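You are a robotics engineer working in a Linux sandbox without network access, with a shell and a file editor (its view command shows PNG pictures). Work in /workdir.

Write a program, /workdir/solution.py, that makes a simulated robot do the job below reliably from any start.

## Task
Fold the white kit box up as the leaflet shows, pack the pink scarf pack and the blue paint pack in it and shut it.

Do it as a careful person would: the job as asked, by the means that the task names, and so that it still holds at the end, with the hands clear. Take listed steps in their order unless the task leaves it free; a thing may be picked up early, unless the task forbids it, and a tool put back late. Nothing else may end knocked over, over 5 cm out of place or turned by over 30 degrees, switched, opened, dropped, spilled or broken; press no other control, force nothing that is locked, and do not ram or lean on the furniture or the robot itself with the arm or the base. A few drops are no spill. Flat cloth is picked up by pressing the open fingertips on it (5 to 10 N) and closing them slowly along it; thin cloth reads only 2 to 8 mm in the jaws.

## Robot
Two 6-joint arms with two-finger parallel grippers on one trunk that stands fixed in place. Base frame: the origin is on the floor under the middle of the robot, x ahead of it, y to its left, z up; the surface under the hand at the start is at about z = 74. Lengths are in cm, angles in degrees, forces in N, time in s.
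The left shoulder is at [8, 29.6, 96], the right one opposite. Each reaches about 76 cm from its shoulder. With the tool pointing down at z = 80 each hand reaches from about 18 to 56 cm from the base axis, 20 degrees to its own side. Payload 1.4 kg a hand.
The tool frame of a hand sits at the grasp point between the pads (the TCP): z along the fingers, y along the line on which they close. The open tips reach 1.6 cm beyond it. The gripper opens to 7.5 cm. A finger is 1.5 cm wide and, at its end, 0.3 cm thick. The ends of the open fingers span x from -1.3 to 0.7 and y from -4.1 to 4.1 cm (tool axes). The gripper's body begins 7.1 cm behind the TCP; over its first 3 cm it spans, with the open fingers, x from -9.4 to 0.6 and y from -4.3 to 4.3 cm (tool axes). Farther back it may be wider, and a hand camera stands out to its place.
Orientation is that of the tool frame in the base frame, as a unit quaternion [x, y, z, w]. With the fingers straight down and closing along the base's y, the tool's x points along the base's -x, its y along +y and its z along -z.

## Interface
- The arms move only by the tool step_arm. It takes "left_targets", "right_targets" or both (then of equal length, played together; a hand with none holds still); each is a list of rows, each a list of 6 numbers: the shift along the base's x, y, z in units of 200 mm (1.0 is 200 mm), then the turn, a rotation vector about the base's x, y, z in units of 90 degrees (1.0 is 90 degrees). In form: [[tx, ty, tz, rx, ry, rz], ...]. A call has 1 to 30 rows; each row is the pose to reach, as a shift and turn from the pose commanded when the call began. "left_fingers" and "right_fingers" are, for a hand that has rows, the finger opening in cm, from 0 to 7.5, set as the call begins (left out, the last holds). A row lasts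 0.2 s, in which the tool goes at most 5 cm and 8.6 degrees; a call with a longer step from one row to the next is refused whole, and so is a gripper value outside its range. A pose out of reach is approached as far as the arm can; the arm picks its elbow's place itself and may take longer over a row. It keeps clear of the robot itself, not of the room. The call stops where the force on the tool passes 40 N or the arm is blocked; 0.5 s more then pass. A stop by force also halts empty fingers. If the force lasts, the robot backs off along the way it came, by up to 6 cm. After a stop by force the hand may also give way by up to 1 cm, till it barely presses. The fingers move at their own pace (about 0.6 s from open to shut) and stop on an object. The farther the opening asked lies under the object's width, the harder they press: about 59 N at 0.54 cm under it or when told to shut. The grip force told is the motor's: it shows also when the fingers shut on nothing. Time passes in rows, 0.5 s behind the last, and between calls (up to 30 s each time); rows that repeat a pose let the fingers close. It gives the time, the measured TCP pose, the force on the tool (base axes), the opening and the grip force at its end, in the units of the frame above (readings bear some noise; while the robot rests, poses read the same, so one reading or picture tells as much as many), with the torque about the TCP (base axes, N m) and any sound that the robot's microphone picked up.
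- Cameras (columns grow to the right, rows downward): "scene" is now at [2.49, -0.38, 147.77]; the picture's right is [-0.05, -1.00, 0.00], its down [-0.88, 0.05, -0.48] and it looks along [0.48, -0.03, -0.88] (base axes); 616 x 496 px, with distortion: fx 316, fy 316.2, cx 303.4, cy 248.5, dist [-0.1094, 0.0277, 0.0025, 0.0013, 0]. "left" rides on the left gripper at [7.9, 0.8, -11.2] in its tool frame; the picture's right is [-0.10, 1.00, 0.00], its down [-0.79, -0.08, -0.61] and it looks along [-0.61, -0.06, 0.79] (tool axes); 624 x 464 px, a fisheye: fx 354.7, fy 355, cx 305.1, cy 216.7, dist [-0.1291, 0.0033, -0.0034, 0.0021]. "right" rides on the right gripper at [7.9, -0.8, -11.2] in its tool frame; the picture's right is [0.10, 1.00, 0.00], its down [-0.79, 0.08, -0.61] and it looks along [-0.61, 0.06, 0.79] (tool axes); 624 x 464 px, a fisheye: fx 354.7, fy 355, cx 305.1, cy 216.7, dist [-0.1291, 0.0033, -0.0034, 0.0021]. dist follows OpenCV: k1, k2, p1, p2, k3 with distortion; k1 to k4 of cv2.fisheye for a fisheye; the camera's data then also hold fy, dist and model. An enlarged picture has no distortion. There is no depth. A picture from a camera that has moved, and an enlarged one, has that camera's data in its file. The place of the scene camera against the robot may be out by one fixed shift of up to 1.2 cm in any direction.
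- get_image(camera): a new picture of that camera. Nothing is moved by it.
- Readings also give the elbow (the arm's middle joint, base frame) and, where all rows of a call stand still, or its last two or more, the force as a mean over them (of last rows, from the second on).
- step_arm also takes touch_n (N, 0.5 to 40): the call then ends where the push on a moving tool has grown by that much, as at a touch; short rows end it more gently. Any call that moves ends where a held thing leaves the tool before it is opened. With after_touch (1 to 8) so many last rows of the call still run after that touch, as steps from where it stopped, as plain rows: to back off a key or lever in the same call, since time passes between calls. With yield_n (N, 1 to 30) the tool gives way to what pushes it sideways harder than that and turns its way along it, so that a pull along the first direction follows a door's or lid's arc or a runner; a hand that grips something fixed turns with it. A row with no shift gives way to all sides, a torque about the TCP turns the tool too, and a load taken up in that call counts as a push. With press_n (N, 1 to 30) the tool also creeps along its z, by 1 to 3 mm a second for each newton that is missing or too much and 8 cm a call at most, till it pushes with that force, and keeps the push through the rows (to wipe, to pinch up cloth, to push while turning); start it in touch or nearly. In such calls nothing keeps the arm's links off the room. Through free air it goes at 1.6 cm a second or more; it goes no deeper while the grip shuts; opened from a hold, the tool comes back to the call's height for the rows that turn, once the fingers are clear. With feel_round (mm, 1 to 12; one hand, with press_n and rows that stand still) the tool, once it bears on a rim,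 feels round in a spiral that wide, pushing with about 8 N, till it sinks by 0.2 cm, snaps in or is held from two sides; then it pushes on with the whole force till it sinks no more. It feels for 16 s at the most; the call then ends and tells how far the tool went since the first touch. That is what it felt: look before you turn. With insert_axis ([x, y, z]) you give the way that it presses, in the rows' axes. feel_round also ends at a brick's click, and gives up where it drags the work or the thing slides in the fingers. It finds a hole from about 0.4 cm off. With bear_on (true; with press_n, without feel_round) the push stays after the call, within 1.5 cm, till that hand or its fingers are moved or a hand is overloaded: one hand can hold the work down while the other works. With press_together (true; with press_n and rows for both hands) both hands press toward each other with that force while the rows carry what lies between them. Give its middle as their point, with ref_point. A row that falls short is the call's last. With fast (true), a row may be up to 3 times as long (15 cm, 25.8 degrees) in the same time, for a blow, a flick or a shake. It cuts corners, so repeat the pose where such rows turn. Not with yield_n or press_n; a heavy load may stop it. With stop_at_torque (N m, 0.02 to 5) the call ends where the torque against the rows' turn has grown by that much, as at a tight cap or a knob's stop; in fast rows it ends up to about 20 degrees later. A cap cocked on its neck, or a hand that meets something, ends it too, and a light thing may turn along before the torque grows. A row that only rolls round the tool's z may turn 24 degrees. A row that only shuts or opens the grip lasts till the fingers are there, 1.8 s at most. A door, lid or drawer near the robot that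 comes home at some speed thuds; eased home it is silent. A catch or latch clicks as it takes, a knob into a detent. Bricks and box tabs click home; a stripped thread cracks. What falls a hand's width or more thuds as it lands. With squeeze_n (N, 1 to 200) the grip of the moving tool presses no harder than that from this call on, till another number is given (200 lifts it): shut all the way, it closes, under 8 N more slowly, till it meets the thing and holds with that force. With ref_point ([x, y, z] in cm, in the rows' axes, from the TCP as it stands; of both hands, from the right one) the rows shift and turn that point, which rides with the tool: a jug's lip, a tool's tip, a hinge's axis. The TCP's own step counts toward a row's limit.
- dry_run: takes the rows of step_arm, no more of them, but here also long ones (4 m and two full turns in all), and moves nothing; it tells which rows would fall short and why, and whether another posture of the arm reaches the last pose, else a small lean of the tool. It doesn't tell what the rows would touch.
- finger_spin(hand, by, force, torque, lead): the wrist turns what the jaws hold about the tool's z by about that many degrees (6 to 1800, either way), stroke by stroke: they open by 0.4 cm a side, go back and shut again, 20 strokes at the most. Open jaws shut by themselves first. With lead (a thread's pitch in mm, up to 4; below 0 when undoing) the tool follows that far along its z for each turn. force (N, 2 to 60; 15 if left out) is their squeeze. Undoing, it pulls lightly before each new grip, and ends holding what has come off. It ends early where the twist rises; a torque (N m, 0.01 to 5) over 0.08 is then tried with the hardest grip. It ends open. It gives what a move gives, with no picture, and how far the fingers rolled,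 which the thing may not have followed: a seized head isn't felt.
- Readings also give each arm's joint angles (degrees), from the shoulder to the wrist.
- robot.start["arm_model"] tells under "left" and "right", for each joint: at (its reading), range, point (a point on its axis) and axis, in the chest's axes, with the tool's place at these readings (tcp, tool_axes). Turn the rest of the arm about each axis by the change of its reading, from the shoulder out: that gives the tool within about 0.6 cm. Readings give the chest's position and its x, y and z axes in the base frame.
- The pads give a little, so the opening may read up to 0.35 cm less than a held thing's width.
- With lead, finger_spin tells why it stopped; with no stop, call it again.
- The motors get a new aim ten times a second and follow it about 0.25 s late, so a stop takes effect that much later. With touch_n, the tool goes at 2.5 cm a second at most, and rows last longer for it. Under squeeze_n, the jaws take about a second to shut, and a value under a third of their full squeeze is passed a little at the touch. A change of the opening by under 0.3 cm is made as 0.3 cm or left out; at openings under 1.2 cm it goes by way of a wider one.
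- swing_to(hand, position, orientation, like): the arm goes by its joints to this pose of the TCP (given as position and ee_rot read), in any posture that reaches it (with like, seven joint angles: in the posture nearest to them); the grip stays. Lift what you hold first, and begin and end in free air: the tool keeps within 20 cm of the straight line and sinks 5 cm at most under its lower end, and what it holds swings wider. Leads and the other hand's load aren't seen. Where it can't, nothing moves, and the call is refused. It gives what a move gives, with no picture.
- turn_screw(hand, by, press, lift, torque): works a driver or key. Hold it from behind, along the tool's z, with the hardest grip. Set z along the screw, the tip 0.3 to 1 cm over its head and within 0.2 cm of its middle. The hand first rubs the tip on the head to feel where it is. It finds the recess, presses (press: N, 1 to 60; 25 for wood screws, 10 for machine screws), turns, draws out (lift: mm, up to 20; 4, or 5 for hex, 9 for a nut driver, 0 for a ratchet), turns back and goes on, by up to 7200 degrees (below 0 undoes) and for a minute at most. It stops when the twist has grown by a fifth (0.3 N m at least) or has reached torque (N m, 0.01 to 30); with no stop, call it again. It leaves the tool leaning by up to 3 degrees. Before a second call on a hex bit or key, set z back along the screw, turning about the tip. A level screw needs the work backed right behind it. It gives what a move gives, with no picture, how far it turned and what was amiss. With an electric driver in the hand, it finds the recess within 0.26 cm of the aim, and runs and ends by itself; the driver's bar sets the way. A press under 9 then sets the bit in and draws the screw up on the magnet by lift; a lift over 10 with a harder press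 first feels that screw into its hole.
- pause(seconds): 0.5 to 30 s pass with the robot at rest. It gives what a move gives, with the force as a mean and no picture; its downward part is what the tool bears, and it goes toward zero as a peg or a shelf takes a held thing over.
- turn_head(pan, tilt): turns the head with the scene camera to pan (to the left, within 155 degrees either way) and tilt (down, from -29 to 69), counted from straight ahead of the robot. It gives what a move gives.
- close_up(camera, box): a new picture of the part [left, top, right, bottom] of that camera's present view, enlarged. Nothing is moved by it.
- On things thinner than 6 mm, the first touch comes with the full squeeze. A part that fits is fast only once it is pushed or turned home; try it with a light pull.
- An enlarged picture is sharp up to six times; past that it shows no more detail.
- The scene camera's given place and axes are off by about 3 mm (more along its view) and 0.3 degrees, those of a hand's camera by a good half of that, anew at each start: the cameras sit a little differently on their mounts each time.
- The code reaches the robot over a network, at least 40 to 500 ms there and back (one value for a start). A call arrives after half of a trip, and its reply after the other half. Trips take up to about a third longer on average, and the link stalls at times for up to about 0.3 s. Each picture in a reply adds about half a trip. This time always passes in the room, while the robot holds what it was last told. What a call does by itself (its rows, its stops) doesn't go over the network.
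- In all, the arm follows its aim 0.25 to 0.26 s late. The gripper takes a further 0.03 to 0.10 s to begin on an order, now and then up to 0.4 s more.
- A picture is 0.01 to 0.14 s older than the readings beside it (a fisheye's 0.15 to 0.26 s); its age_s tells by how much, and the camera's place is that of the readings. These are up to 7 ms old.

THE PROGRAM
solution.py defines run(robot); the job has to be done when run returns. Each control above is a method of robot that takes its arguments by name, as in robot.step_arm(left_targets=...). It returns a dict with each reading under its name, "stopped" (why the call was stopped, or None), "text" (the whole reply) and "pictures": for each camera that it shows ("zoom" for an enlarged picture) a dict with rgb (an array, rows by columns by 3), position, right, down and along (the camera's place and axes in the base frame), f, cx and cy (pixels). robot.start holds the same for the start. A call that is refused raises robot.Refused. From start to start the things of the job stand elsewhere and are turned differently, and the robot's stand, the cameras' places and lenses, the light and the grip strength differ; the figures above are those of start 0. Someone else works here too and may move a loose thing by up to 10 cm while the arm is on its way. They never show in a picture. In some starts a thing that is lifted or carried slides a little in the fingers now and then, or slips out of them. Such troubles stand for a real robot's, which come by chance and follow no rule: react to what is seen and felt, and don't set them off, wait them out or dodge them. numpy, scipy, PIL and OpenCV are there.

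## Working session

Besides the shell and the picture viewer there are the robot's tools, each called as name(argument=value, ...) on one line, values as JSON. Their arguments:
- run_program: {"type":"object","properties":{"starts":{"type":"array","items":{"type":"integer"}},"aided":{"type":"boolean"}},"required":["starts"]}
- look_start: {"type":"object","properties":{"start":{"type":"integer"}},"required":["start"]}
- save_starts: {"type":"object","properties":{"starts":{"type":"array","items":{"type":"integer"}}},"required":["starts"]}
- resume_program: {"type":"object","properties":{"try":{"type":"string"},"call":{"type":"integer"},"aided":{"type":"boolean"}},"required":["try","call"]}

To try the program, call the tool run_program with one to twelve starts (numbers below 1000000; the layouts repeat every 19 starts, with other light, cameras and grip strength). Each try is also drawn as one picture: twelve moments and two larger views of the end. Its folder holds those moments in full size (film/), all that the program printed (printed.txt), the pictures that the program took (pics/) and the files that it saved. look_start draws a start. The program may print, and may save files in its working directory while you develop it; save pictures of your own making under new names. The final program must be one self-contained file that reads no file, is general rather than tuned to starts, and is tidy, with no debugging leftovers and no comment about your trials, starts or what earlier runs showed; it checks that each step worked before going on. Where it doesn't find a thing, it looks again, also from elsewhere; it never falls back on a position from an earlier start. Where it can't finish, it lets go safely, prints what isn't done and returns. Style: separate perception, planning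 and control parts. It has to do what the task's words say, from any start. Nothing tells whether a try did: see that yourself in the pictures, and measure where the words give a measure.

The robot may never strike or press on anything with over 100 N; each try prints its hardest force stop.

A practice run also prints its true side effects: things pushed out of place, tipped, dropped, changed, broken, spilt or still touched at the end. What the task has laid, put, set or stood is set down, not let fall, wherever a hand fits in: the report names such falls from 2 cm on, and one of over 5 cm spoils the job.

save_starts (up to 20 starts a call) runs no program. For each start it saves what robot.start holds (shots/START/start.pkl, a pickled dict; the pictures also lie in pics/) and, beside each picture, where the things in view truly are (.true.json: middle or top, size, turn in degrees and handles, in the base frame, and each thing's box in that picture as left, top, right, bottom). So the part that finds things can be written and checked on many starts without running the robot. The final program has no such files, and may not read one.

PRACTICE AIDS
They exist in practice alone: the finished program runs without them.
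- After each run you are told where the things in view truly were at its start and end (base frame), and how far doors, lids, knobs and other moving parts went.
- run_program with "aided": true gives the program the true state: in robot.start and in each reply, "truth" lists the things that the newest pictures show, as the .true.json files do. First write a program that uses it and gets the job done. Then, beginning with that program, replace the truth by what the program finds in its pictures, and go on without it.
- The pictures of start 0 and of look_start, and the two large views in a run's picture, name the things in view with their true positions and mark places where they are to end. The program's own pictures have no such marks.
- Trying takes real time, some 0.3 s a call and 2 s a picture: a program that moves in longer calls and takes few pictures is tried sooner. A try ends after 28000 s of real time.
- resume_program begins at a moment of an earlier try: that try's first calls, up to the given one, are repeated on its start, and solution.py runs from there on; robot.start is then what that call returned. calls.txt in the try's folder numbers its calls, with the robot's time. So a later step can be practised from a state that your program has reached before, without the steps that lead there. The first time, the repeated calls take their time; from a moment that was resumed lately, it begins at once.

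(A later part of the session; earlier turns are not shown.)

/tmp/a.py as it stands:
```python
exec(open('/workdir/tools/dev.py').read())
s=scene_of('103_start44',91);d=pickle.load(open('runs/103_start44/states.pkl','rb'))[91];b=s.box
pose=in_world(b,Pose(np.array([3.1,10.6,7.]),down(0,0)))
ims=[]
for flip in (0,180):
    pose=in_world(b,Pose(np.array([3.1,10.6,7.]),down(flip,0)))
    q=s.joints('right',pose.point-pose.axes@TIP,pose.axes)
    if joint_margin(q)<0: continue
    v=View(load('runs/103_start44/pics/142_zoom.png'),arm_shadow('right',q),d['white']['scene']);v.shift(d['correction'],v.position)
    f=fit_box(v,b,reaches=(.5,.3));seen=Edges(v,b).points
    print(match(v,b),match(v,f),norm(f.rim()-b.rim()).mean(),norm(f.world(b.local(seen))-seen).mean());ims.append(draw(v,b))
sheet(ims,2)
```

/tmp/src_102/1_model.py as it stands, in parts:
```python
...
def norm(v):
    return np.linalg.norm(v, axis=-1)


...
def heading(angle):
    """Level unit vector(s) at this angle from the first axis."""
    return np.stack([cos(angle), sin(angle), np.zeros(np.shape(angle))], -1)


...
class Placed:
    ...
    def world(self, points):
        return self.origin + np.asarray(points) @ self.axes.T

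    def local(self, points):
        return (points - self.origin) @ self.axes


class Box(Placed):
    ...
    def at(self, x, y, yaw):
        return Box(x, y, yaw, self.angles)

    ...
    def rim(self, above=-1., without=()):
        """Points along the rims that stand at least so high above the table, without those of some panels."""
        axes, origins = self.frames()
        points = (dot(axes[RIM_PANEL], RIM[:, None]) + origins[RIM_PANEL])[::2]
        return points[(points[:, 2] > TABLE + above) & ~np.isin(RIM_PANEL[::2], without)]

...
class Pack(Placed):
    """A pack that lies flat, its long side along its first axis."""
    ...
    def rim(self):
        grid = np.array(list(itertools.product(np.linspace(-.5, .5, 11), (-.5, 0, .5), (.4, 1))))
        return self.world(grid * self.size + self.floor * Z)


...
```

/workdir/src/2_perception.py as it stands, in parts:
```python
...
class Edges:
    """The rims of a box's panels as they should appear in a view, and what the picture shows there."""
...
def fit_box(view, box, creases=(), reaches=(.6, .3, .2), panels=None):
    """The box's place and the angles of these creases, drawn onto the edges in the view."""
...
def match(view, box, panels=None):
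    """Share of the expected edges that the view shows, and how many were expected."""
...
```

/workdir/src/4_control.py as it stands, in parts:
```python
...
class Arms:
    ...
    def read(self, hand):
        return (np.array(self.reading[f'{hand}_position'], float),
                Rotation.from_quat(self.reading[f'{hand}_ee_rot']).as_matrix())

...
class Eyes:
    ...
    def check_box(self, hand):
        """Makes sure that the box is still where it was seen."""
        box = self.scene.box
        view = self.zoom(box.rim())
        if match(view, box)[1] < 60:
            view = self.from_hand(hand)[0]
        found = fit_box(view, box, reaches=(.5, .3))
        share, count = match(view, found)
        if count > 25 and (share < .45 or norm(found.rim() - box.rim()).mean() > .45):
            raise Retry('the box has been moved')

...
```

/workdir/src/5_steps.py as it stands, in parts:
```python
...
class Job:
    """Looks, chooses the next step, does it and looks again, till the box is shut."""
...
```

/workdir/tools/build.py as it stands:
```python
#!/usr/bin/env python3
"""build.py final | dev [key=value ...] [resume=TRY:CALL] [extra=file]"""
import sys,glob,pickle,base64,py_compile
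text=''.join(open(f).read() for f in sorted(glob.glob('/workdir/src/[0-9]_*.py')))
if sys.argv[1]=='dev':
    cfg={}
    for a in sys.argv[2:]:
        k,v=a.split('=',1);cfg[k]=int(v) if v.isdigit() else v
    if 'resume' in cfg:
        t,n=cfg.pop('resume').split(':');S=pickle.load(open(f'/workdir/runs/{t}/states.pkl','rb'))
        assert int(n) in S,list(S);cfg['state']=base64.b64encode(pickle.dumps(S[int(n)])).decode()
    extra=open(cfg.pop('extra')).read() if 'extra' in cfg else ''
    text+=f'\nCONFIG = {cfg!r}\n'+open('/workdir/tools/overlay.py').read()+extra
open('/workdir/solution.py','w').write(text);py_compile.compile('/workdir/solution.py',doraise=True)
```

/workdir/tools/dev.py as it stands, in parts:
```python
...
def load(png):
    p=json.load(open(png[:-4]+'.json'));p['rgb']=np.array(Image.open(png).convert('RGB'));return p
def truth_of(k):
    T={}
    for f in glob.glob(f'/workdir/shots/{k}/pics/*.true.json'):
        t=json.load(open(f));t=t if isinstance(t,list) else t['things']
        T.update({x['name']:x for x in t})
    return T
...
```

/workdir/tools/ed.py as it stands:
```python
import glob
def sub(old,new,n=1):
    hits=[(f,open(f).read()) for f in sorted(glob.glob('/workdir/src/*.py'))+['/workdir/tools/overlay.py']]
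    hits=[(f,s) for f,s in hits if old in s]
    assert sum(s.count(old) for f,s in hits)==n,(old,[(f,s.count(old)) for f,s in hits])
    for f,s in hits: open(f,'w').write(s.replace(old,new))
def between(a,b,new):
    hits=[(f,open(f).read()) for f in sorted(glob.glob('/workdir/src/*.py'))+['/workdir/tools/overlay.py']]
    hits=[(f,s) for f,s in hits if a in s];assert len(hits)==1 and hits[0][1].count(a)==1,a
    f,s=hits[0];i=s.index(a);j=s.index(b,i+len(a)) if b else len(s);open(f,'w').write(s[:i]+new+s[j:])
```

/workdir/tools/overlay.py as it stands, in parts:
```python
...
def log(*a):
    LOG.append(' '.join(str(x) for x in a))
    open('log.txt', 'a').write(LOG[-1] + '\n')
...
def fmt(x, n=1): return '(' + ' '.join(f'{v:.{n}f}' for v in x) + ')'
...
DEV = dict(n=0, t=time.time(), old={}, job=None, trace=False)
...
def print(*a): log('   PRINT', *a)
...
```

View /tmp/m.png

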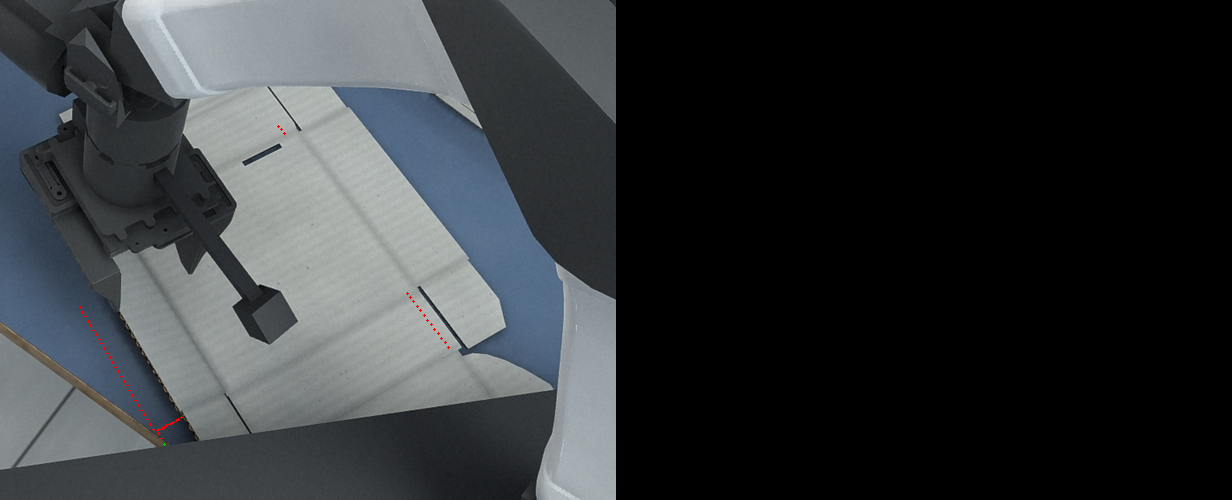

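```bash
cd /workdir && ls runs/103_start44/pics | grep png | head -60 | tr '\n' ' '; echo; grep -n "close_up\|get_image" runs/103_start44/calls.txt | sed -n '30,62p' | awk '{printf "%s:%s ",$1,substr($4,1,1)}'; ls runs/103_start44/pics | wc -l; grep -c "close_up\|get_image" runs/103_start44/calls.txt
```

```text
000_left.png 000_right.png 000_scene.png 004_scene.png 005_zoom.png 006_scene.png 007_left.png 010_left.png 012_left.png 015_left.png 017_left.png 020_left.png 022_left.png 024_left.png 027_left.png 029_left.png 032_left.png 034_left.png 037_left.png 041_left.png 043_left.png 046_zoom.png 048_scene.png 049_zoom.png 050_right.png 053_right.png 055_right.png 058_right.png 060_right.png 064_right.png 066_right.png 069_right.png 071_right.png 074_right.png 076_right.png 079_right.png 081_right.png 085_right.png 087_right.png 090_zoom.png 091_scene.png 092_zoom.png 093_scene.png 095_zoom.png 107_zoom.png 108_scene.png 109_zoom.png 110_scene.png 112_zoom.png 117_zoom.png 118_scene.png 119_zoom.png 120_scene.png 122_zoom.png 137_zoom.png 138_scene.png 139_zoom.png 140_scene.png 142_zoom.png 156_zoom.png 
58:58:g 60:60:g 62:62:g 64:64:g 66:66:g 69:69:g 71:71:g 73:73:c 74:74:g 75:75:c 76:76:g 78:78:c 88:88:c 89:89:g 90:90:c 91:91:g 93:93:c 97:97:c 98:98:g 99:99:c 100:100:g 102:102:c 115:115:c 116:116:g 117:117:c 118:118:g 120:120:c 132:132:c 133:133:g 134:134:c 135:135:g 137:137:c 154:154:c 414
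204
```

```bash
cd /workdir && sed -i 's/142_zoom/112_zoom/' /tmp/a.py && python3 /tmp/a.py
```

```text
(np.float64(0.47843756536214227), 62) (np.float64(0.4379602704346747), 71) 0.37428868579380026 0.3745785827368637
```

View /tmp/m.png

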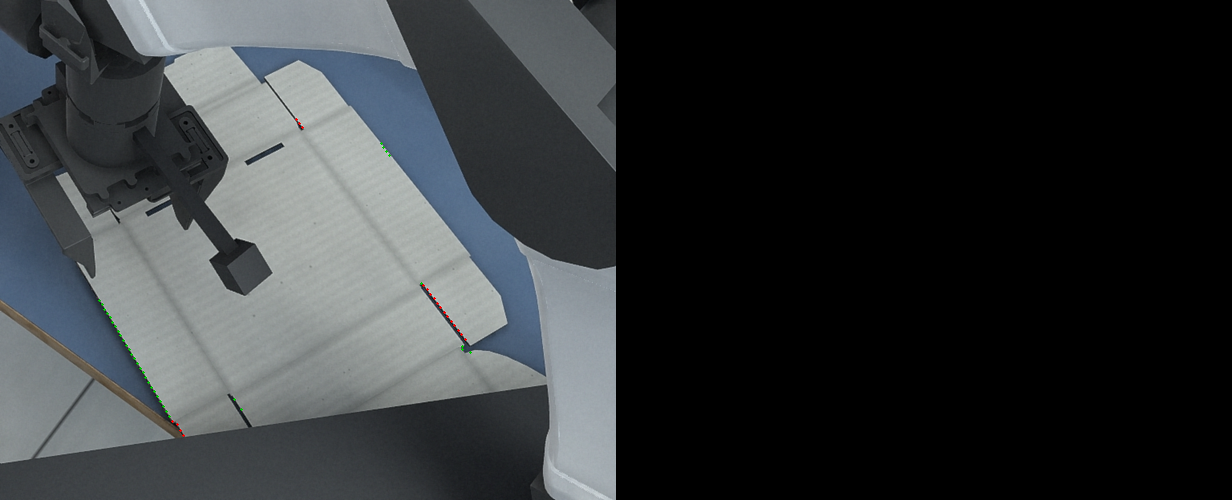

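```bash
cd /workdir && cat > /tmp/e.py <<'E'
exec(open('/workdir/tools/ed.py').read())
sub('''        found = fit_box(view, box, reaches=(.5, .3))
        share, count = match(view, found)
        if count > 25 and (share < .45 or norm(found.rim() - box.rim()).mean() > .45):''','''        found, seen = fit_box(view, box, reaches=(.5, .3)), Edges(view, box).points
        share, count = match(view, found)
        if count > 25 and len(seen) and (share < .25 or norm(found.world(box.local(seen)) - seen).mean() > .5):''')
E
python3 /tmp/e.py; cat > /tmp/a.py <<'E'
import glob,pickle,re,os,numpy as np
for r in sorted(glob.glob('runs/*')):
    if not os.path.exists(r+'/states.pkl') or int(r[5:8])<80: continue
    S=pickle.load(open(r+'/states.pkl','rb')); K=sorted(S)
    names={int(m[1]):m[2] for m in re.finditer(r'^\[(\d+)\] \d+s > (.*?) (?:left|right) e',open(r+'/log.txt').read(),re.M)}
    for a,b in zip(K,K[1:]):
        for n in ('pink scarf pack','blue paint pack','white kit box','kit box leaflet'):
            p,q=S[a]['true'].get(n),S[b]['true'].get(n)
            if p and q:
                d=np.hypot(*(np.array(p['centre'])-q['centre'])[:2]); st=names.get(a,'')
                if d>2.5 and n[:4] not in st and not (n[0]!='k' and 'slide' in st): print(r[5:],a,n[:9],round(d,1),st)
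E
python3 /tmp/a.py
```

```text
091_start0 95 white kit 2.9 fold the right side up
093_start8 267 white kit 2.9 fold the left front ear in
094_start25 676 pink scar 5.3 shut the lid
094_start25 676 blue pain 5.5 shut the lid
094_start25 676 white kit 5.6 shut the lid
094_start26 313 white kit 6.4 fold the left front ear in
098_start37 333 white kit 4.9 fold the left front ear in
103_start50 264 white kit 3.3 fold the right front ear in
```

```bash
cd /workdir && cat > /tmp/a.py <<'E'
exec(open('/workdir/tools/dev.py').read())
import re
seen=set()
for r in sorted(glob.glob('runs/*')):
    if not os.path.exists(r+'/states.pkl'): continue
    S=pickle.load(open(r+'/states.pkl','rb')); k=int(r.split('start')[1])
    if min(S)>130: continue
    seen.add(k); T=truth_of(k%19); d=S[min(S)]['true']
    for n in ('pink scarf pack','blue paint pack','white kit box','kit box leaflet'):
        if n in T and n in d:
            e=np.hypot(*(np.array(T[n]['centre'])-d[n]['centre'])[:2])
            if e>.3: print(r,n,round(e,1))
print(sorted(seen))
E
python3 /tmp/a.py;  python3 tools/lg.py 098_start37 t 333 | cut -c1-150 | head -24
```

```text
runs/067_start16 white kit box 1.5
runs/068_start16 white kit box 1.5
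[0, 1, 2, 3, 5, 8, 9, 13, 16, 23, 25, 26, 29, 30, 31, 32, 33, 34, 35, 36, 37, 38, 39, 40, 41, 42, 44, 45, 49, 50, 64]
[333] 418s > fold the left front ear in left e13 c7 flip=-1 pitch=15 lead=0 | hold (-16 -6) e22 c4
 [334] r (-15.7 -6.2 8.2)w0.00 F (1 -2 1) box (0.0 -0.3 0.1) -0 
 [336] r (-15.9 -6.0 0.2)w0.00 F (-1 1 4) box (0.0 -0.3 0.3) -0 
 [337] r (-15.8 -5.9 0.1)w0.00 F (-2 2 14) box (0.0 -0.3 0.3) -0 
 [339] l (12.5 -7.3 7.7)(12.1 -11.2 7.7) F (-2 -10 0) box (0.0 -0.3 0.3) -0 
 [340] l (12.5 -7.3 3.3)(12.0 -11.3 3.3) F (-0 0 1) box (0.0 -0.3 0.3) -0 
 [341] l (12.3 -9.2 2.9)w0.22 F (1 2 0) box (0.0 -0.3 0.3) -0 LS=90
 [342] STOP stopped in row 19 (left hand): the held thing left the tool; the comma
 [342] l (8.9 -1.8 3.1)w0.00 F (-3 -4 -1) box (-4.8 2.3 0.1) 21 LFE=-4 LS=68
 [343] l (8.9 -1.8 3.0)w0.00 F (-0 -1 -1) box (-4.8 2.3 0.1) 21 
 [344] r (-17.0 -8.2 0.3)w0.00 F (3 -4 -3) box (-4.8 2.3 0.1) 21 
 [345] r (-16.6 -7.8 0.1)w0.00 F (-2 -3 11) box (-4.7 2.3 0.2) 21 
 [346] l (6.5 -3.7 2.8)w0.00 F (2 4 1) box (-4.5 2.2 0.2) 20 LS=57
 [348] l (8.7 -4.0 2.8)w0.00 F (-5 -7 -1) box (-4.5 2.1 0.2) 20 BW=-0 LS=50
 [349] l (7.2 -3.4 2.8)(10.0 -4.5 2.7) F (-2 -1 -1) box (-4.3 2.0 0.2) 20 LS=42
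 [350] l (7.6 -3.8 7.2)(10.4 -4.9 7.2) F (-0 -1 -2) box (-4.3 2.0 0.2) 20 LS=66
 [351] l (40.4 23.2 22.4)(43.0 24.6 22.4) F (2 -4 2) box (-4.3 2.0 0.2) 20 RS=86
 [352] r (-16.2 -6.1 8.1)w0.00 F (-0 0 -2) box (-4.1 2.3 0.1) 19 
 [353] r (-25.8 -11.3 22.5)w0.00 F (1 -3 -0) box (-4.1 2.3 0.1) 19 
[356] 446s =: at (26.1 -12.4 81.4) err (-0.2 0.1 0.4) BW=-3/0 L=3/-0 LS=69/66 LFE=-3/-4
```

```bash
cd /workdir && grep -h -n "fingers read\|left the tool" runs/09[4-9]*/log.txt runs/10*/log.txt | grep "pack" | cut -c1-200; grep -n "> pack the blue" -A16 runs/098_start37/log.txt | cut -c1-170 | head -36
```

```text
393:   PRINT pack the blue paint pack: the left fingers read 0.00 cm; looking again
389:[524] 641s > pack the blue paint pack left e12 c-2 grasp=[0, 10, 0] 
390-      [525] l (26.0 -7.8 7.2)(32.3 -4.1 7.2) F (-2 9 -0) box (0.0 -0.2 0.1) -0 
391-      [527] l (25.8 -8.2 1.6)(32.1 -4.3 1.6) F (0 3 3) box (0.0 -0.2 0.1) -0 
392-      [528] l (28.6 -7.0 1.7)w0.00 F (-0 -1 3) box (0.0 -0.2 0.1) -0 
393-   PRINT pack the blue paint pack: the left fingers read 0.00 cm; looking again
394-      [529] l (28.6 -7.0 1.8)w0.00 F (0 -4 0) box (0.0 -0.2 0.1) -0 
395-      [530] l (28.5 -7.0 9.8)w0.00 F (-1 3 1) box (0.0 -0.2 0.1) -0 
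396-      [531] l (41.9 23.0 22.5)w0.00 F (2 -4 3) box (0.0 -0.2 0.1) -0 
397-[532] 650s    =: at (30.1 -9.9 63.5) err (-0.2 0.1 0.5) WT=69/89
398-   MOVED blue (49 13) (49 10) (49 10)
399:[537] 655s > pack the blue paint pack left e16 c1 grasp=[0, 0, -2.5] 
400-      [538] l (21.9 -7.1 7.1)(28.3 -3.3 7.1) F (0 -0 2) box (0.0 -0.2 0.1) -0 
401-      [540] l (21.9 -7.3 0.8)(28.2 -3.5 0.8) F (-0 2 2) box (0.0 -0.2 0.1) -0 
402-      [541] l (23.4 -6.3 0.5)(26.8 -4.3 0.5) F (-1 -1 1) box (0.0 -0.2 0.1) -0 
403-      [542] l (23.5 -6.2 6.5)(26.9 -4.1 6.5) F (-2 9 -2) box (0.0 -0.2 0.1) -0 
404-      [544] l (2.1 6.1 7.0)(2.1 2.1 7.0) F (5 4 -1) box (0.0 -0.2 0.1) -0 
405-      [546] l (2.0 5.8 0.9)(2.0 1.9 0.9) F (2 2 2) box (0.0 -0.2 0.1) -0 
406-      [547] l (2.0 6.3 0.9)(2.0 1.4 0.9) F (-0 -1 1) box (0.0 -0.2 0.1) -0 
407-      [548] l (2.2 6.6 6.9)(2.2 1.7 6.9) F (-0 -1 -1) box (0.0 -0.2 0.1) -0 
408-      [550] l (40.1 21.7 22.3)(44.4 23.9 22.4) F (0 -1 1) box (0.0 -0.2 0.1) -0 
409-[551] 670s    =: at (30.1 -9.9 63.5) err (-0.2 0.1 0.5) WT=69/89
410-   MOVED blue (49 10) (27 -9) (27 -9)
411-[556] 681s > slide the box right e30 c2 to=(44.0 -4.0 57.5) grip=(-4.0 -8.6 2.9) w=3.5 
412-      [557] r (-4.0 -10.3 8.1)(-4.0 -6.8 8.0) F (3 -2 0) box (0.0 -0.2 0.1) -0 
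413-      [559] r (-3.8 -10.5 3.2)(-3.8 -7.0 3.0) F (-1 2 2) box (0.0 -0.2 0.1) -0 
414-      [560] r (-4.0 -8.6 2.9)w0.22 F (-1 1 -0) box (0.0 -0.4 0.2) -0 LS=91
415-      [561] r (-4.1 -8.4 3.0)w0.22 F (-7 4 0) box (-0.1 -0.1 0.3) 1 
```

```bash
cd /workdir && cat > /tmp/jolt.py <<'E'
_plan = Job.plan
RNG = np.random.default_rng(int(time.time()) % 1000)
def plan(self, steps):
    s = self.scene; DEV['k'] = DEV.get('k', RNG.integers(4)) + 1
    d = RNG.uniform(2, 10) * heading(RNG.uniform(0, 360)); a = RNG.uniform(-12, 12)
    if steps[0].pack and steps[0].pack not in DEV:
        DEV[steps[0].pack] = 1; p = s.packs[steps[0].pack]; old = dict(s.packs)
        s.packs[p.name] = Pack(p.name, p.x + d[0], p.y + d[1], p.yaw + a, p.floor)
        try:
            r = _plan(self, steps); log('   PRINT JOLT pack', fmt(d[:2], 0)); return r
        except Trouble: s.packs = old
    elif DEV['k'] % 4 == 0:
        old = s.box; s.box = old.at(old.x + d[0], old.y + d[1], old.yaw + a)
        try:
            r = _plan(self, steps); log('   PRINT JOLT box', fmt([*d[:2], a], 0)); return r
        except Trouble: s.box = old
    return _plan(self, steps)
Job.plan = plan
E
python3 tools/build.py dev extra=/tmp/jolt.py tail=100; cat tools/lb.py
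```

```text
#!/usr/bin/env python3
"""lb.py RUN: very brief log: step initials; details only for oddities"""
import sys,re,glob,subprocess
for r in sorted(glob.glob(f'/workdir/runs/{sys.argv[1]}*')):
    t=subprocess.run(['python3','/workdir/tools/lg.py',r[14:]+'$'],capture_output=True,text=True).stdout.splitlines()
    out=[];prev=None
    for l in t[1:]:
        m=re.match(r'(\d+) (.*?) ([LR]) e(\d+) c(-?\d+)',l)
        if not m: out.append(l[:200]);continue
        name=m[2].replace('lift ','l').replace('crease ','c').replace('back ear','BE').replace('front ear','FE').replace(' side','S').replace(' wing','W').replace(' in','').replace(' up','^').replace(' box','').replace(' wall','').replace(' scarf pack','').replace(' paint pack','').replace("'s tabs home",'').replace(' ','')
        odd=re.findall(r'(!STOP\[\d+\].{0,22}|!reach|!! .{0,48}|ERR\(.*?\))',l)+[x for x in re.findall(r' (\w+=-?\d+/-?\d+)',l) if abs(int(x.split('=')[1].split('/')[0])-int(x.split('/')[1]))>7]
        odd=[o for o in odd if 'stopped in row' not in o]
        val=re.findall(r'=>.*? (?:[RL][SW]|F|WT)=(?:-?\d+/)?(-?\d+)',l) if name.startswith('l') else []
        s=name+(val[0] if val else '')+('(e%s)'%m[4] if int(m[4])<8 else '')+(('p' if 'w=7.4' in l else '')+''.join(re.findall(r'@\(.*?\)',l)) if name=='slide' else '')
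        out.append(f'[{m[1]} {s} '+' '.join(o.split('=>')[0].strip() for o in odd)+']' if odd else s)
    print(r[14:],' '.join(out))
```

run_program(starts=[120,145,155], aided=true)

```text
start 120: the program ran to its end; ended at 1797 s after 1009 calls; force stops 0; side effects: none; picture: runs/108_start120/film.png
truly, at the start (base frame, cm): white kit box middle [32.1, -19.9, 74.1], turned 111.0 degrees; pink scarf pack middle [49.9, 10.9, 75.0], turned 33.0 degrees; white kit box inside top [31.9, -20.0, 74.3], turned 111.0 degrees; blue paint pack middle [59.4, 4.5, 74.9], turned 163.0 degrees; white kit box left side middle [36.1, -30.4, 74.1], turned to -0.0 degrees (shut 90.0, open 0.0); white kit box back wall middle [22.0, -23.7, 74.1], turned to -0.0 degrees (shut 90.0, open 0.0); white kit box left back ear middle [26.1, -34.2, 74.1], turned to 0.0 degrees (shut 90.0, open 0.0); white kit box front wall middle [42.1, -16.1, 74.1], turned to -0.0 degrees (shut 90.0, open 0.0); white kit box left front ear middle [46.1, -26.6, 74.1], turned to -0.0 degrees (shut 90.0, open 0.0); white kit box right side middle [28.1, -9.4, 74.1], turned to 0.0 degrees (shut 90.0, open 0.0); white kit box right back ear middle [18.1, -13.3, 74.1], turned to 0.0 degrees (shut 90.0, open 0.0); white kit box lid middle [12.5, -27.4, 74.1], turned to -0.0 degrees (shut 90.0, open 0.0); white kit box wall top middle [44.8, -15.1, 74.1], turned to -0.0 degrees (shut 90.0, open 0.0); white kit box left lid wing middle [15.8, -37.0, 74.1], turned to 0.0 degrees (shut 90.0, open 0.0); white kit box inner wall middle [47.5, -14.1, 74.1], turned to -0.0 degrees (shut 90.0, open 0.0); white kit box right front ear middle [38.1, -5.6, 74.1], turned to -0.0 degrees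 (shut 90.0, open 0.0)
truly, at the end (base frame, cm): white kit box middle [46.2, -7.7, 74.1], turned 151.0 degrees; white kit box inside top [46.1, -7.9, 74.3], turned 151.0 degrees; blue paint pack middle [49.6, -10.1, 75.2], turned -117.0 degrees; kit box leaflet middle [46.7, -49.0, 87.3], turned -144.0 degrees; white kit box back wall middle [42.3, -15.0, 76.7], turned to 87.6 degrees (shut 90.0, open 0.0); white kit box right back ear middle [37.4, -11.8, 76.7], turned to 89.5 degrees (shut 90.0, open 0.0); white kit box lid middle [45.9, -8.4, 79.0], turned to 94.4 degrees (shut 90.0, open 0.0); white kit box right lid wing middle [38.9, -4.2, 77.0], turned to 91.3 degrees (shut 90.0, open 0.0); white kit box left lid wing middle [53.2, -12.1, 77.0], turned to 88.2 degrees (shut 90.0, open 0.0); white kit box right side middle [38.6, -3.6, 76.7], turned to 89.8 degrees (shut 90.0, open 0.0); white kit box left side middle [53.8, -11.9, 76.7], turned to 91.1 degrees (shut 90.0, open 0.0)
truly, parts that move: white kit box left side turns from 90 (shut) to 0 (open) degrees: -0 at the start, -0 to 144.6 on the way, 91.1 at the end; white kit box back wall turns from 90 (shut) to 0 (open) degrees: -0 at the start, -6.7 to 90.5 on the way, 87.6 at the end; white kit box left back ear turns from 90 (shut) to 0 (open) degrees: 0 at the start, -23.5 to 148.3 on the way, 89.5 at the end; white kit box front wall turns from 90 (shut) to 0 (open) degrees: -0 at the start, -11.6 to 90.5 on the way, 89.4 at the end; white kit box left front ear turns from 90 (shut) to 0 (open) degrees: -0 at the start, -23.5 to 149.3 on the way, 89.6 at the end; white kit box right side turns from 90 (shut) to 0 (open) degrees: 0 at the start, 0 to 146.6 on the way, 89.8 at the end; white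 kit box right back ear turns from 90 (shut) to 0 (open) degrees: 0 at the start, -27.9 to 149.6 on the way, 89.5 at the end; white kit box lid turns from 90 (shut) to 0 (open) degrees: -0 at the start, -1.5 to 94.4 on the way, 94.4 at the end
.0 -0.2 0.3) WT=69/87 IW=88/92 BW=89/88 L=90/94 F=58/85
   PRINT The box is folded, packed and shut.

start 145: the program ran to its end; ended at 1745 s after 899 calls; force stops 1, the hardest at 40 N; side effects: none; picture: runs/108_start145/film.png
truly, at the start (base frame, cm): white kit box middle [34.9, -14.7, 74.1], turned 145.0 degrees; pink scarf pack middle [44.5, 11.6, 75.0], turned -174.0 degrees; white kit box inside top [34.8, -14.8, 74.3], turned 145.0 degrees; blue paint pack middle [68.9, 2.8, 74.9], turned -53.0 degrees; white kit box back wall middle [28.7, -23.4, 74.1], turned to -0.0 degrees (shut 90.0, open 0.0); white kit box right side middle [25.8, -8.2, 74.1], turned to 0.0 degrees (shut 90.0, open 0.0); white kit box right back ear middle [19.6, -16.9, 74.1], turned to 0.0 degrees (shut 90.0, open 0.0); white kit box front wall middle [41.1, -5.9, 74.1], turned to -0.0 degrees (shut 90.0, open 0.0); white kit box left side middle [44.1, -21.1, 74.1], turned to 0.0 degrees (shut 90.0, open 0.0); white kit box left back ear middle [37.9, -29.8, 74.1], turned to 0.0 degrees (shut 90.0, open 0.0); white kit box right front ear middle [32.0, 0.6, 74.1], turned to -0.0 degrees (shut 90.0, open 0.0); white kit box lid middle [22.8, -31.7, 74.1], turned to 0.0 degrees (shut 90.0, open 0.0); white kit box wall top middle [42.8, -3.5, 74.1], turned to -0.0 degrees (shut 90.0, open 0.0); white kit box right lid wing middle [14.3, -26.1, 74.1], turned to 0.0 degrees (shut 90.0, open 0.0); white kit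 box inner wall middle [44.4, -1.2, 74.1], turned to -0.0 degrees (shut 90.0, open 0.0); white kit box left front ear middle [50.3, -12.3, 74.1], turned to -0.0 degrees (shut 90.0, open 0.0)
truly, at the end (base frame, cm): white kit box middle [50.2, -4.9, 74.1], turned 120.0 degrees; pink scarf pack middle [47.7, -2.5, 75.3], turned 31.0 degrees; white kit box inside top [50.1, -5.0, 74.3], turned 120.0 degrees; blue paint pack middle [51.8, -8.5, 75.2], turned -149.0 degrees; white kit box left lid wing middle [36.0, -22.7, 76.1], turned to 91.4 degrees (shut 90.0, open 0.0); white kit box lid flap middle [24.9, -19.7, 76.1], turned to 70.2 degrees (shut 90.0, open 0.0); white kit box lid middle [32.1, -15.5, 74.1], turned to -0.0 degrees (shut 90.0, open 0.0); kit box leaflet middle [58.4, -31.4, 87.3], turned -129.0 degrees; white kit box right lid wing middle [27.7, -8.6, 76.1], turned to 90.3 degrees (shut 90.0, open 0.0); white kit box left back ear middle [46.3, -14.0, 76.7], turned to 87.2 degrees (shut 90.0, open 0.0); white kit box back wall middle [40.9, -10.3, 74.1], turned to 0.0 degrees (shut 90.0, open 0.0); white kit box right back ear middle [40.4, -3.9, 76.7], turned to 87.6 degrees (shut 90.0, open 0.0); white kit box left side middle [54.6, -12.4, 76.7], turned to 89.0 degrees (shut 90.0, open 0.0)
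truly, parts that move: white kit box back wall turns from 90 (shut) to 0 (open) degrees: -0 at the start, -10.2 to 1.7 on the way, 0 at the end; white kit box right side turns from 90 (shut) to 0 (open) degrees: 0 at the start, 0 to 147.1 on the way, 89.3 at the end; white kit box right back ear turns from 90 (shut) to 0 (open) degrees: 0 at the start, -28.9 to 149.7 on the way, 87.6 at the end; white kit box front wall turns from 90 (shut) to 0 (open) degrees: -0 at the start, -5.4 to 90.5 on the way, 89.4 at the end; white kit box left side turns from 90 (shut) to 0 (open) degrees: 0 at the start, 0 to 145.3 on the way, 89 at the end; white kit box left back ear turns from 90 (shut) to 0 (open) degrees: 0 at the start, -24.1 to 149 on the way, 87.2 at the end; white kit box right front ear turns from 90 (shut) to 0 (open) degrees: -0 at the start, -28.9 to 149.3 on the way, 89.6 at the end; white kit box lid turns from 90 (shut) to 0 (open) degrees: 0 at the start, -0.4 to 7.8 on the way, -0 at the end
 looking again
   PRINT Stopped: the box was lost from sight. Not done: raise the lid, shut the lid.

start 155: the program ran to its end; ended at 788 s after 412 calls; force stops 0; side effects: none; picture: runs/108_start155/film.png
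truly, at the start (base frame, cm): white kit box middle [37.0, -15.9, 74.1], turned 117.0 degrees; pink scarf pack middle [47.4, 8.2, 75.0], turned -151.0 degrees; white kit box inside top [36.9, -16.0, 74.3], turned 117.0 degrees; blue paint pack middle [64.7, 6.3, 74.9], turned -66.0 degrees; white kit box back wall middle [27.5, -20.8, 74.1], turned to -0.0 degrees (shut 90.0, open 0.0); white kit box right back ear middle [22.4, -10.9, 74.1], turned to 0.0 degrees (shut 90.0, open 0.0); white kit box right side middle [31.9, -6.0, 74.1], turned to 0.0 degrees (shut 90.0, open 0.0); white kit box lid middle [18.4, -25.5, 74.1], turned to 0.0 degrees (shut 90.0, open 0.0); white kit box left back ear middle [32.7, -30.8, 74.1], turned to 0.0 degrees (shut 90.0, open 0.0); white kit box right lid wing middle [13.5, -16.6, 74.1], turned to 0.0 degrees (shut 90.0, open 0.0); white kit box left side middle [42.2, -25.9, 74.1], turned to 0.0 degrees (shut 90.0, open 0.0); white kit box front wall middle [46.5, -11.0, 74.1], turned to -0.0 degrees (shut 90.0, open 0.0); white kit box right front ear middle [41.4, -1.0, 74.1], turned to -0.0 degrees (shut 90.0, open 0.0); white kit box left lid wing middle [22.8, -34.7, 74.1], turned to 0.0 degrees (shut 90.0, open 0.0); white kit box wall top middle [49.1, -9.7, 74.1], turned to -0.0 degrees (shut 90.0, open 0.0); white kit box left front ear middle [51.7, -20.9, 74.1], turned to -0.0 degrees (shut 90.0, open 0.0)
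truly, at the end (base frame, cm): white kit box middle [36.1, -14.9, 74.2], turned 118.0 degrees; pink scarf pack middle [47.4, 8.2, 75.0], turned -151.0 degrees; white kit box inside top [36.0, -14.9, 74.3], turned 118.0 degrees; blue paint pack middle [64.7, 6.3, 74.9], turned -66.0 degrees; kit box leaflet middle [46.4, -44.2, 87.3], turned -140.0 degrees; white kit box left lid wing middle [22.0, -33.7, 74.2], turned to 0.2 degrees (shut 90.0, open 0.0); white kit box left back ear middle [31.8, -23.9, 76.9], turned to 87.4 degrees (shut 90.0, open 0.0); white kit box left side middle [40.2, -22.7, 76.7], turned to 85.8 degrees (shut 90.0, open 0.0); white kit box lid middle [17.6, -24.5, 74.1], turned to 0.0 degrees (shut 90.0, open 0.0); white kit box back wall middle [26.6, -19.8, 74.1], turned to -0.0 degrees (shut 90.0, open 0.0); white kit box right back ear middle [22.4, -11.6, 76.7], turned to -7.3 degrees (shut 90.0, open 0.0); white kit box right lid wing middle [12.6, -15.7, 74.2], turned to 0.1 degrees (shut 90.0, open 0.0); white kit box left front ear middle [49.9, -18.1, 76.7], turned to -7.7 degrees (shut 90.0, open 0.0); white kit box right side middle [32.0, -7.0, 76.7], turned to 84.5 degrees (shut 90.0, open 0.0); white kit box front wall middle [45.6, -9.9, 74.1], turned to -0.0 degrees (shut 90.0, open 0.0); white kit box wall top middle [48.2, -8.6, 74.2], turned to 0.5 degrees (shut 90.0, open 0.0)
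truly, parts that move: white kit box back wall turns from 90 (shut) to 0 (open) degrees: -0 at the start, -0.9 to 2.3 on the way, -0 at the end; white kit box right back ear turns from 90 (shut) to 0 (open) degrees: 0 at the start, -22.1 to 0 on the way, -7.3 at the end; white kit box right side turns from 90 (shut) to 0 (open) degrees: 0 at the start, 0 to 144.1 on the way, 84.5 at the end; white kit box lid turns from 90 (shut) to 0 (open) degrees: 0 at the start, -0.1 to 0.1 on the way, 0 at the end; white kit box left back ear turns from 90 (shut) to 0 (open) degrees: 0 at the start, -22.7 to 147.7 on the way, 87.4 at the end; white kit box right lid wing turns from 90 (shut) to 0 (open) degrees: 0 at the start, 0 to 0.1 on the way, 0.1 at the end; white kit box left side turns from 90 (shut) to 0 (open) degrees: 0 at the start, 0 to 144.4 on the way, 85.8 at the end; white kit box front wall turns from 90 (shut) to 0 (open) degrees: -0 at the start, -9.3 to 0.7 on the way, -0 at the end
t back ear, lift the wall top, lift the wall top, lift the wall top, lift the wall top, lift the wal
```

```bash
cd /workdir; python3 tools/lb.py 108 | sed 's/the held thing left t/left/g; s/has been moved/moved/g'
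```

```text
108_start120 => @(32 -20 21) [75 lRS7 !! JOLT box (-3 -8 10)] [91 lRS !! the box moved] lRS29 RS^ [133 cRS !! JOLT box (4 -2 2) RFE=-3/-11] [155 lLS !! the box moved LBE=-41/0] [164 lLS11 LBE=-41/0] [177 lLS31 LBE=-41/0] [190 LS^ !! JOLT box (2 2 4)] [205 cLS !! the box moved] cLS LBE [252 cLBE !! JOLT box (3 1 5)] [269 lwalltop !! the box moved] lwalltop1 [293 lwalltop1 WT=12/1] [308 lwalltop3 !! JOLT box (2 6 8) WT=16/3] [323 lwalltop3 !! the box moved WT=19/3] [333 lwalltop17 !STOP[341] the arm was blocked ( WT=36/17 IW=-10/-0] [350 RFE WT=33/17] [367 cRFE !! JOLT box (-2 2 3) WT=32/17 IW=-13/-0] [384 slide !! the box moved WT=32/17] slide@(38 -18 10) RBE [420 cRBE !! JOLT box (5 6 6)] [438 slide !! the box moved] LFE slide@(36 -12 63) [479 cLFE !! JOLT box (3 7 7)] [498 slide !! the box moved] slide@(30 -14 51) slide@(32 -16 57) [530 raisefront !! JOLT box (-3 8 -6)] [549 rollfrontover !! the box moved IW=10/2] rollfrontover [585 pressfront !! JOLT pack (-9 1)] [599 packpink !! the pink scarf pack moved]    MOVED pink (41 11) (50 10) (50 11) !! JOLT box (-2 -1 7) [610 packpink !! the box moved] packpink    MOVED pink (49 10) (30 -14) (30 -14) !! JOLT pack (5 -3) [647 drawbluenearer !! the blue paint pack moved]    MOVED blue (64 1) (59 4) (59 4) [658 drawbluenearer !! JOLT box (-5 -0 8)] [676 packblue !! the box moved] packblue    MOVED blue (48 6) (36 -18) (36 -18) slide@(46 -10 51) [725 lflap8 !! JOLT box (-2 7 7)] [738 lflap !! the box moved] lflap33 flap^ [775 lRW5 !! JOLT box (7 2 5)] [788 lRW !! the box moved] lRW30 RW^ [825 cRW !! JOLT box (-3 7 3)] [847 lLW !! the box moved] slide@(48 -8 42) lLW7 [880 lLW28 !! JOLT box (4 -6 -1)] [893 slide !! the box moved] LW^ cLW [940 raiselid !! JOLT box (-6 -5 2)] [959 slide !! the box moved] slide@(46 -8 58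) [980 shutlid !STOP[996] left !! The box is folded, packed and shut. F=58/85]
108_start145 => @(35 -15 55) [73 lRS11 !! JOLT box (-3 -8 10)] [87 lLS !! the box moved] lRS32 RS^ [126 cRS !! JOLT box (4 -2 2)] [146 slide !! the box moved] lLS28 LS^ [184 cLS !! JOLT box (2 2 4)] [204 LBE !! the box moved] LBE cLBE [245 lwalltop4 !! JOLT box (3 1 5)] [258 RBE !! the box moved] lwalltop15 [280 RFE !STOP[285] the arm was blocked;] [293 RFE !! JOLT box (2 6 8)] [312 cRFE !! the box moved] cRFE slide@(38 -12 26) [349 RBE !! JOLT box (-2 2 3)] [367 cRBE !! the box moved] cRBE [391 LFE !STOP[396] the arm was blocked (] [404 LFE !STOP[409] the arm was blocked ( !! JOLT box (5 6 6)] [417 slide !! the box moved] LFE cLFE [465 slide@(30 -12 44) !! JOLT box (3 7 7)] [476 slide !! the box moved] raisefront rollfrontover [534 pressfront !! JOLT pack (-3 8)] [548 packpink !! the pink scarf pack moved]    MOVED pink (41 19) (44 11) (44 12) packpink    MOVED pink (44 11) (28 -9) (28 -9) drawbluenearer packblue    MOVED blue (50 -5) (33 -15) (33 -15) !! JOLT box (-2 -1 7) [613 slide !! the box moved LBE=102/88] [622 slide@(48 -5 42) LBE=98/88] [633 lflap LBE=97/88] [646 lflap3 !! JOLT box (-5 -0 8) LBE=97/88] [659 lflap !! the box moved LBE=97/88] lflap28 [681 flap^ !STOP[688] the force on the tool] [699 lRW9 !! JOLT box (-2 7 7)] [712 lRW !! the box moved] lRW32 RW^ [749 cRW !! JOLT box (7 2 5)] [771 slide !! the box moved] slide@(50 -6 33) lLW9 [807 lLW31 !STOP[815] left !! JOLT box (-3 7 3)] [823 LW^ !! the box moved] lLW LW^ [861 cLW !! JOLT box (4 -6 -1)] [883 slide !! the box moved !! the box was lost from]
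108_start155 => @(37 -16 27) [70 lRS6 !! JOLT box (-3 -8 10)] [86 lRS !! the box moved] lRS24 [111 RS^ !STOP[119] left] [130 cRS !! JOLT box (4 -2 2)] [150 slide !! the box moved] lLS8 lLS28 [187 LS^ !! JOLT box (2 2 4)] [202 cLS !! the box moved] cLS LBE [246 cLBE !! JOLT box (3 1 5)] [265 RBE !! the box moved] [274 lwalltop0 !STOP[282] the arm was blocked (] lwalltop0 [304 lwalltop0 !! JOLT box (2 6 8) WT=10/0] [317 RBE !! the box moved WT=9/0] [326 lwalltop0 WT=12/0 IW=-9/-0] [341 lwalltop0 WT=14/0] [356 lwalltop0 !! JOLT box (-2 2 3) WT=18/0 IW=-13/-0] [371 lwalltop0 !! the box moved WT=20/0] [380 lwalltop0 !STOP[388] the arm was blocked ( WT=24/0 IW=-17/-0] [397 lwalltop0 !STOP[404] the arm was blocked ( !! could not lift the wall top. Not done: fold the WT=26/0]
```

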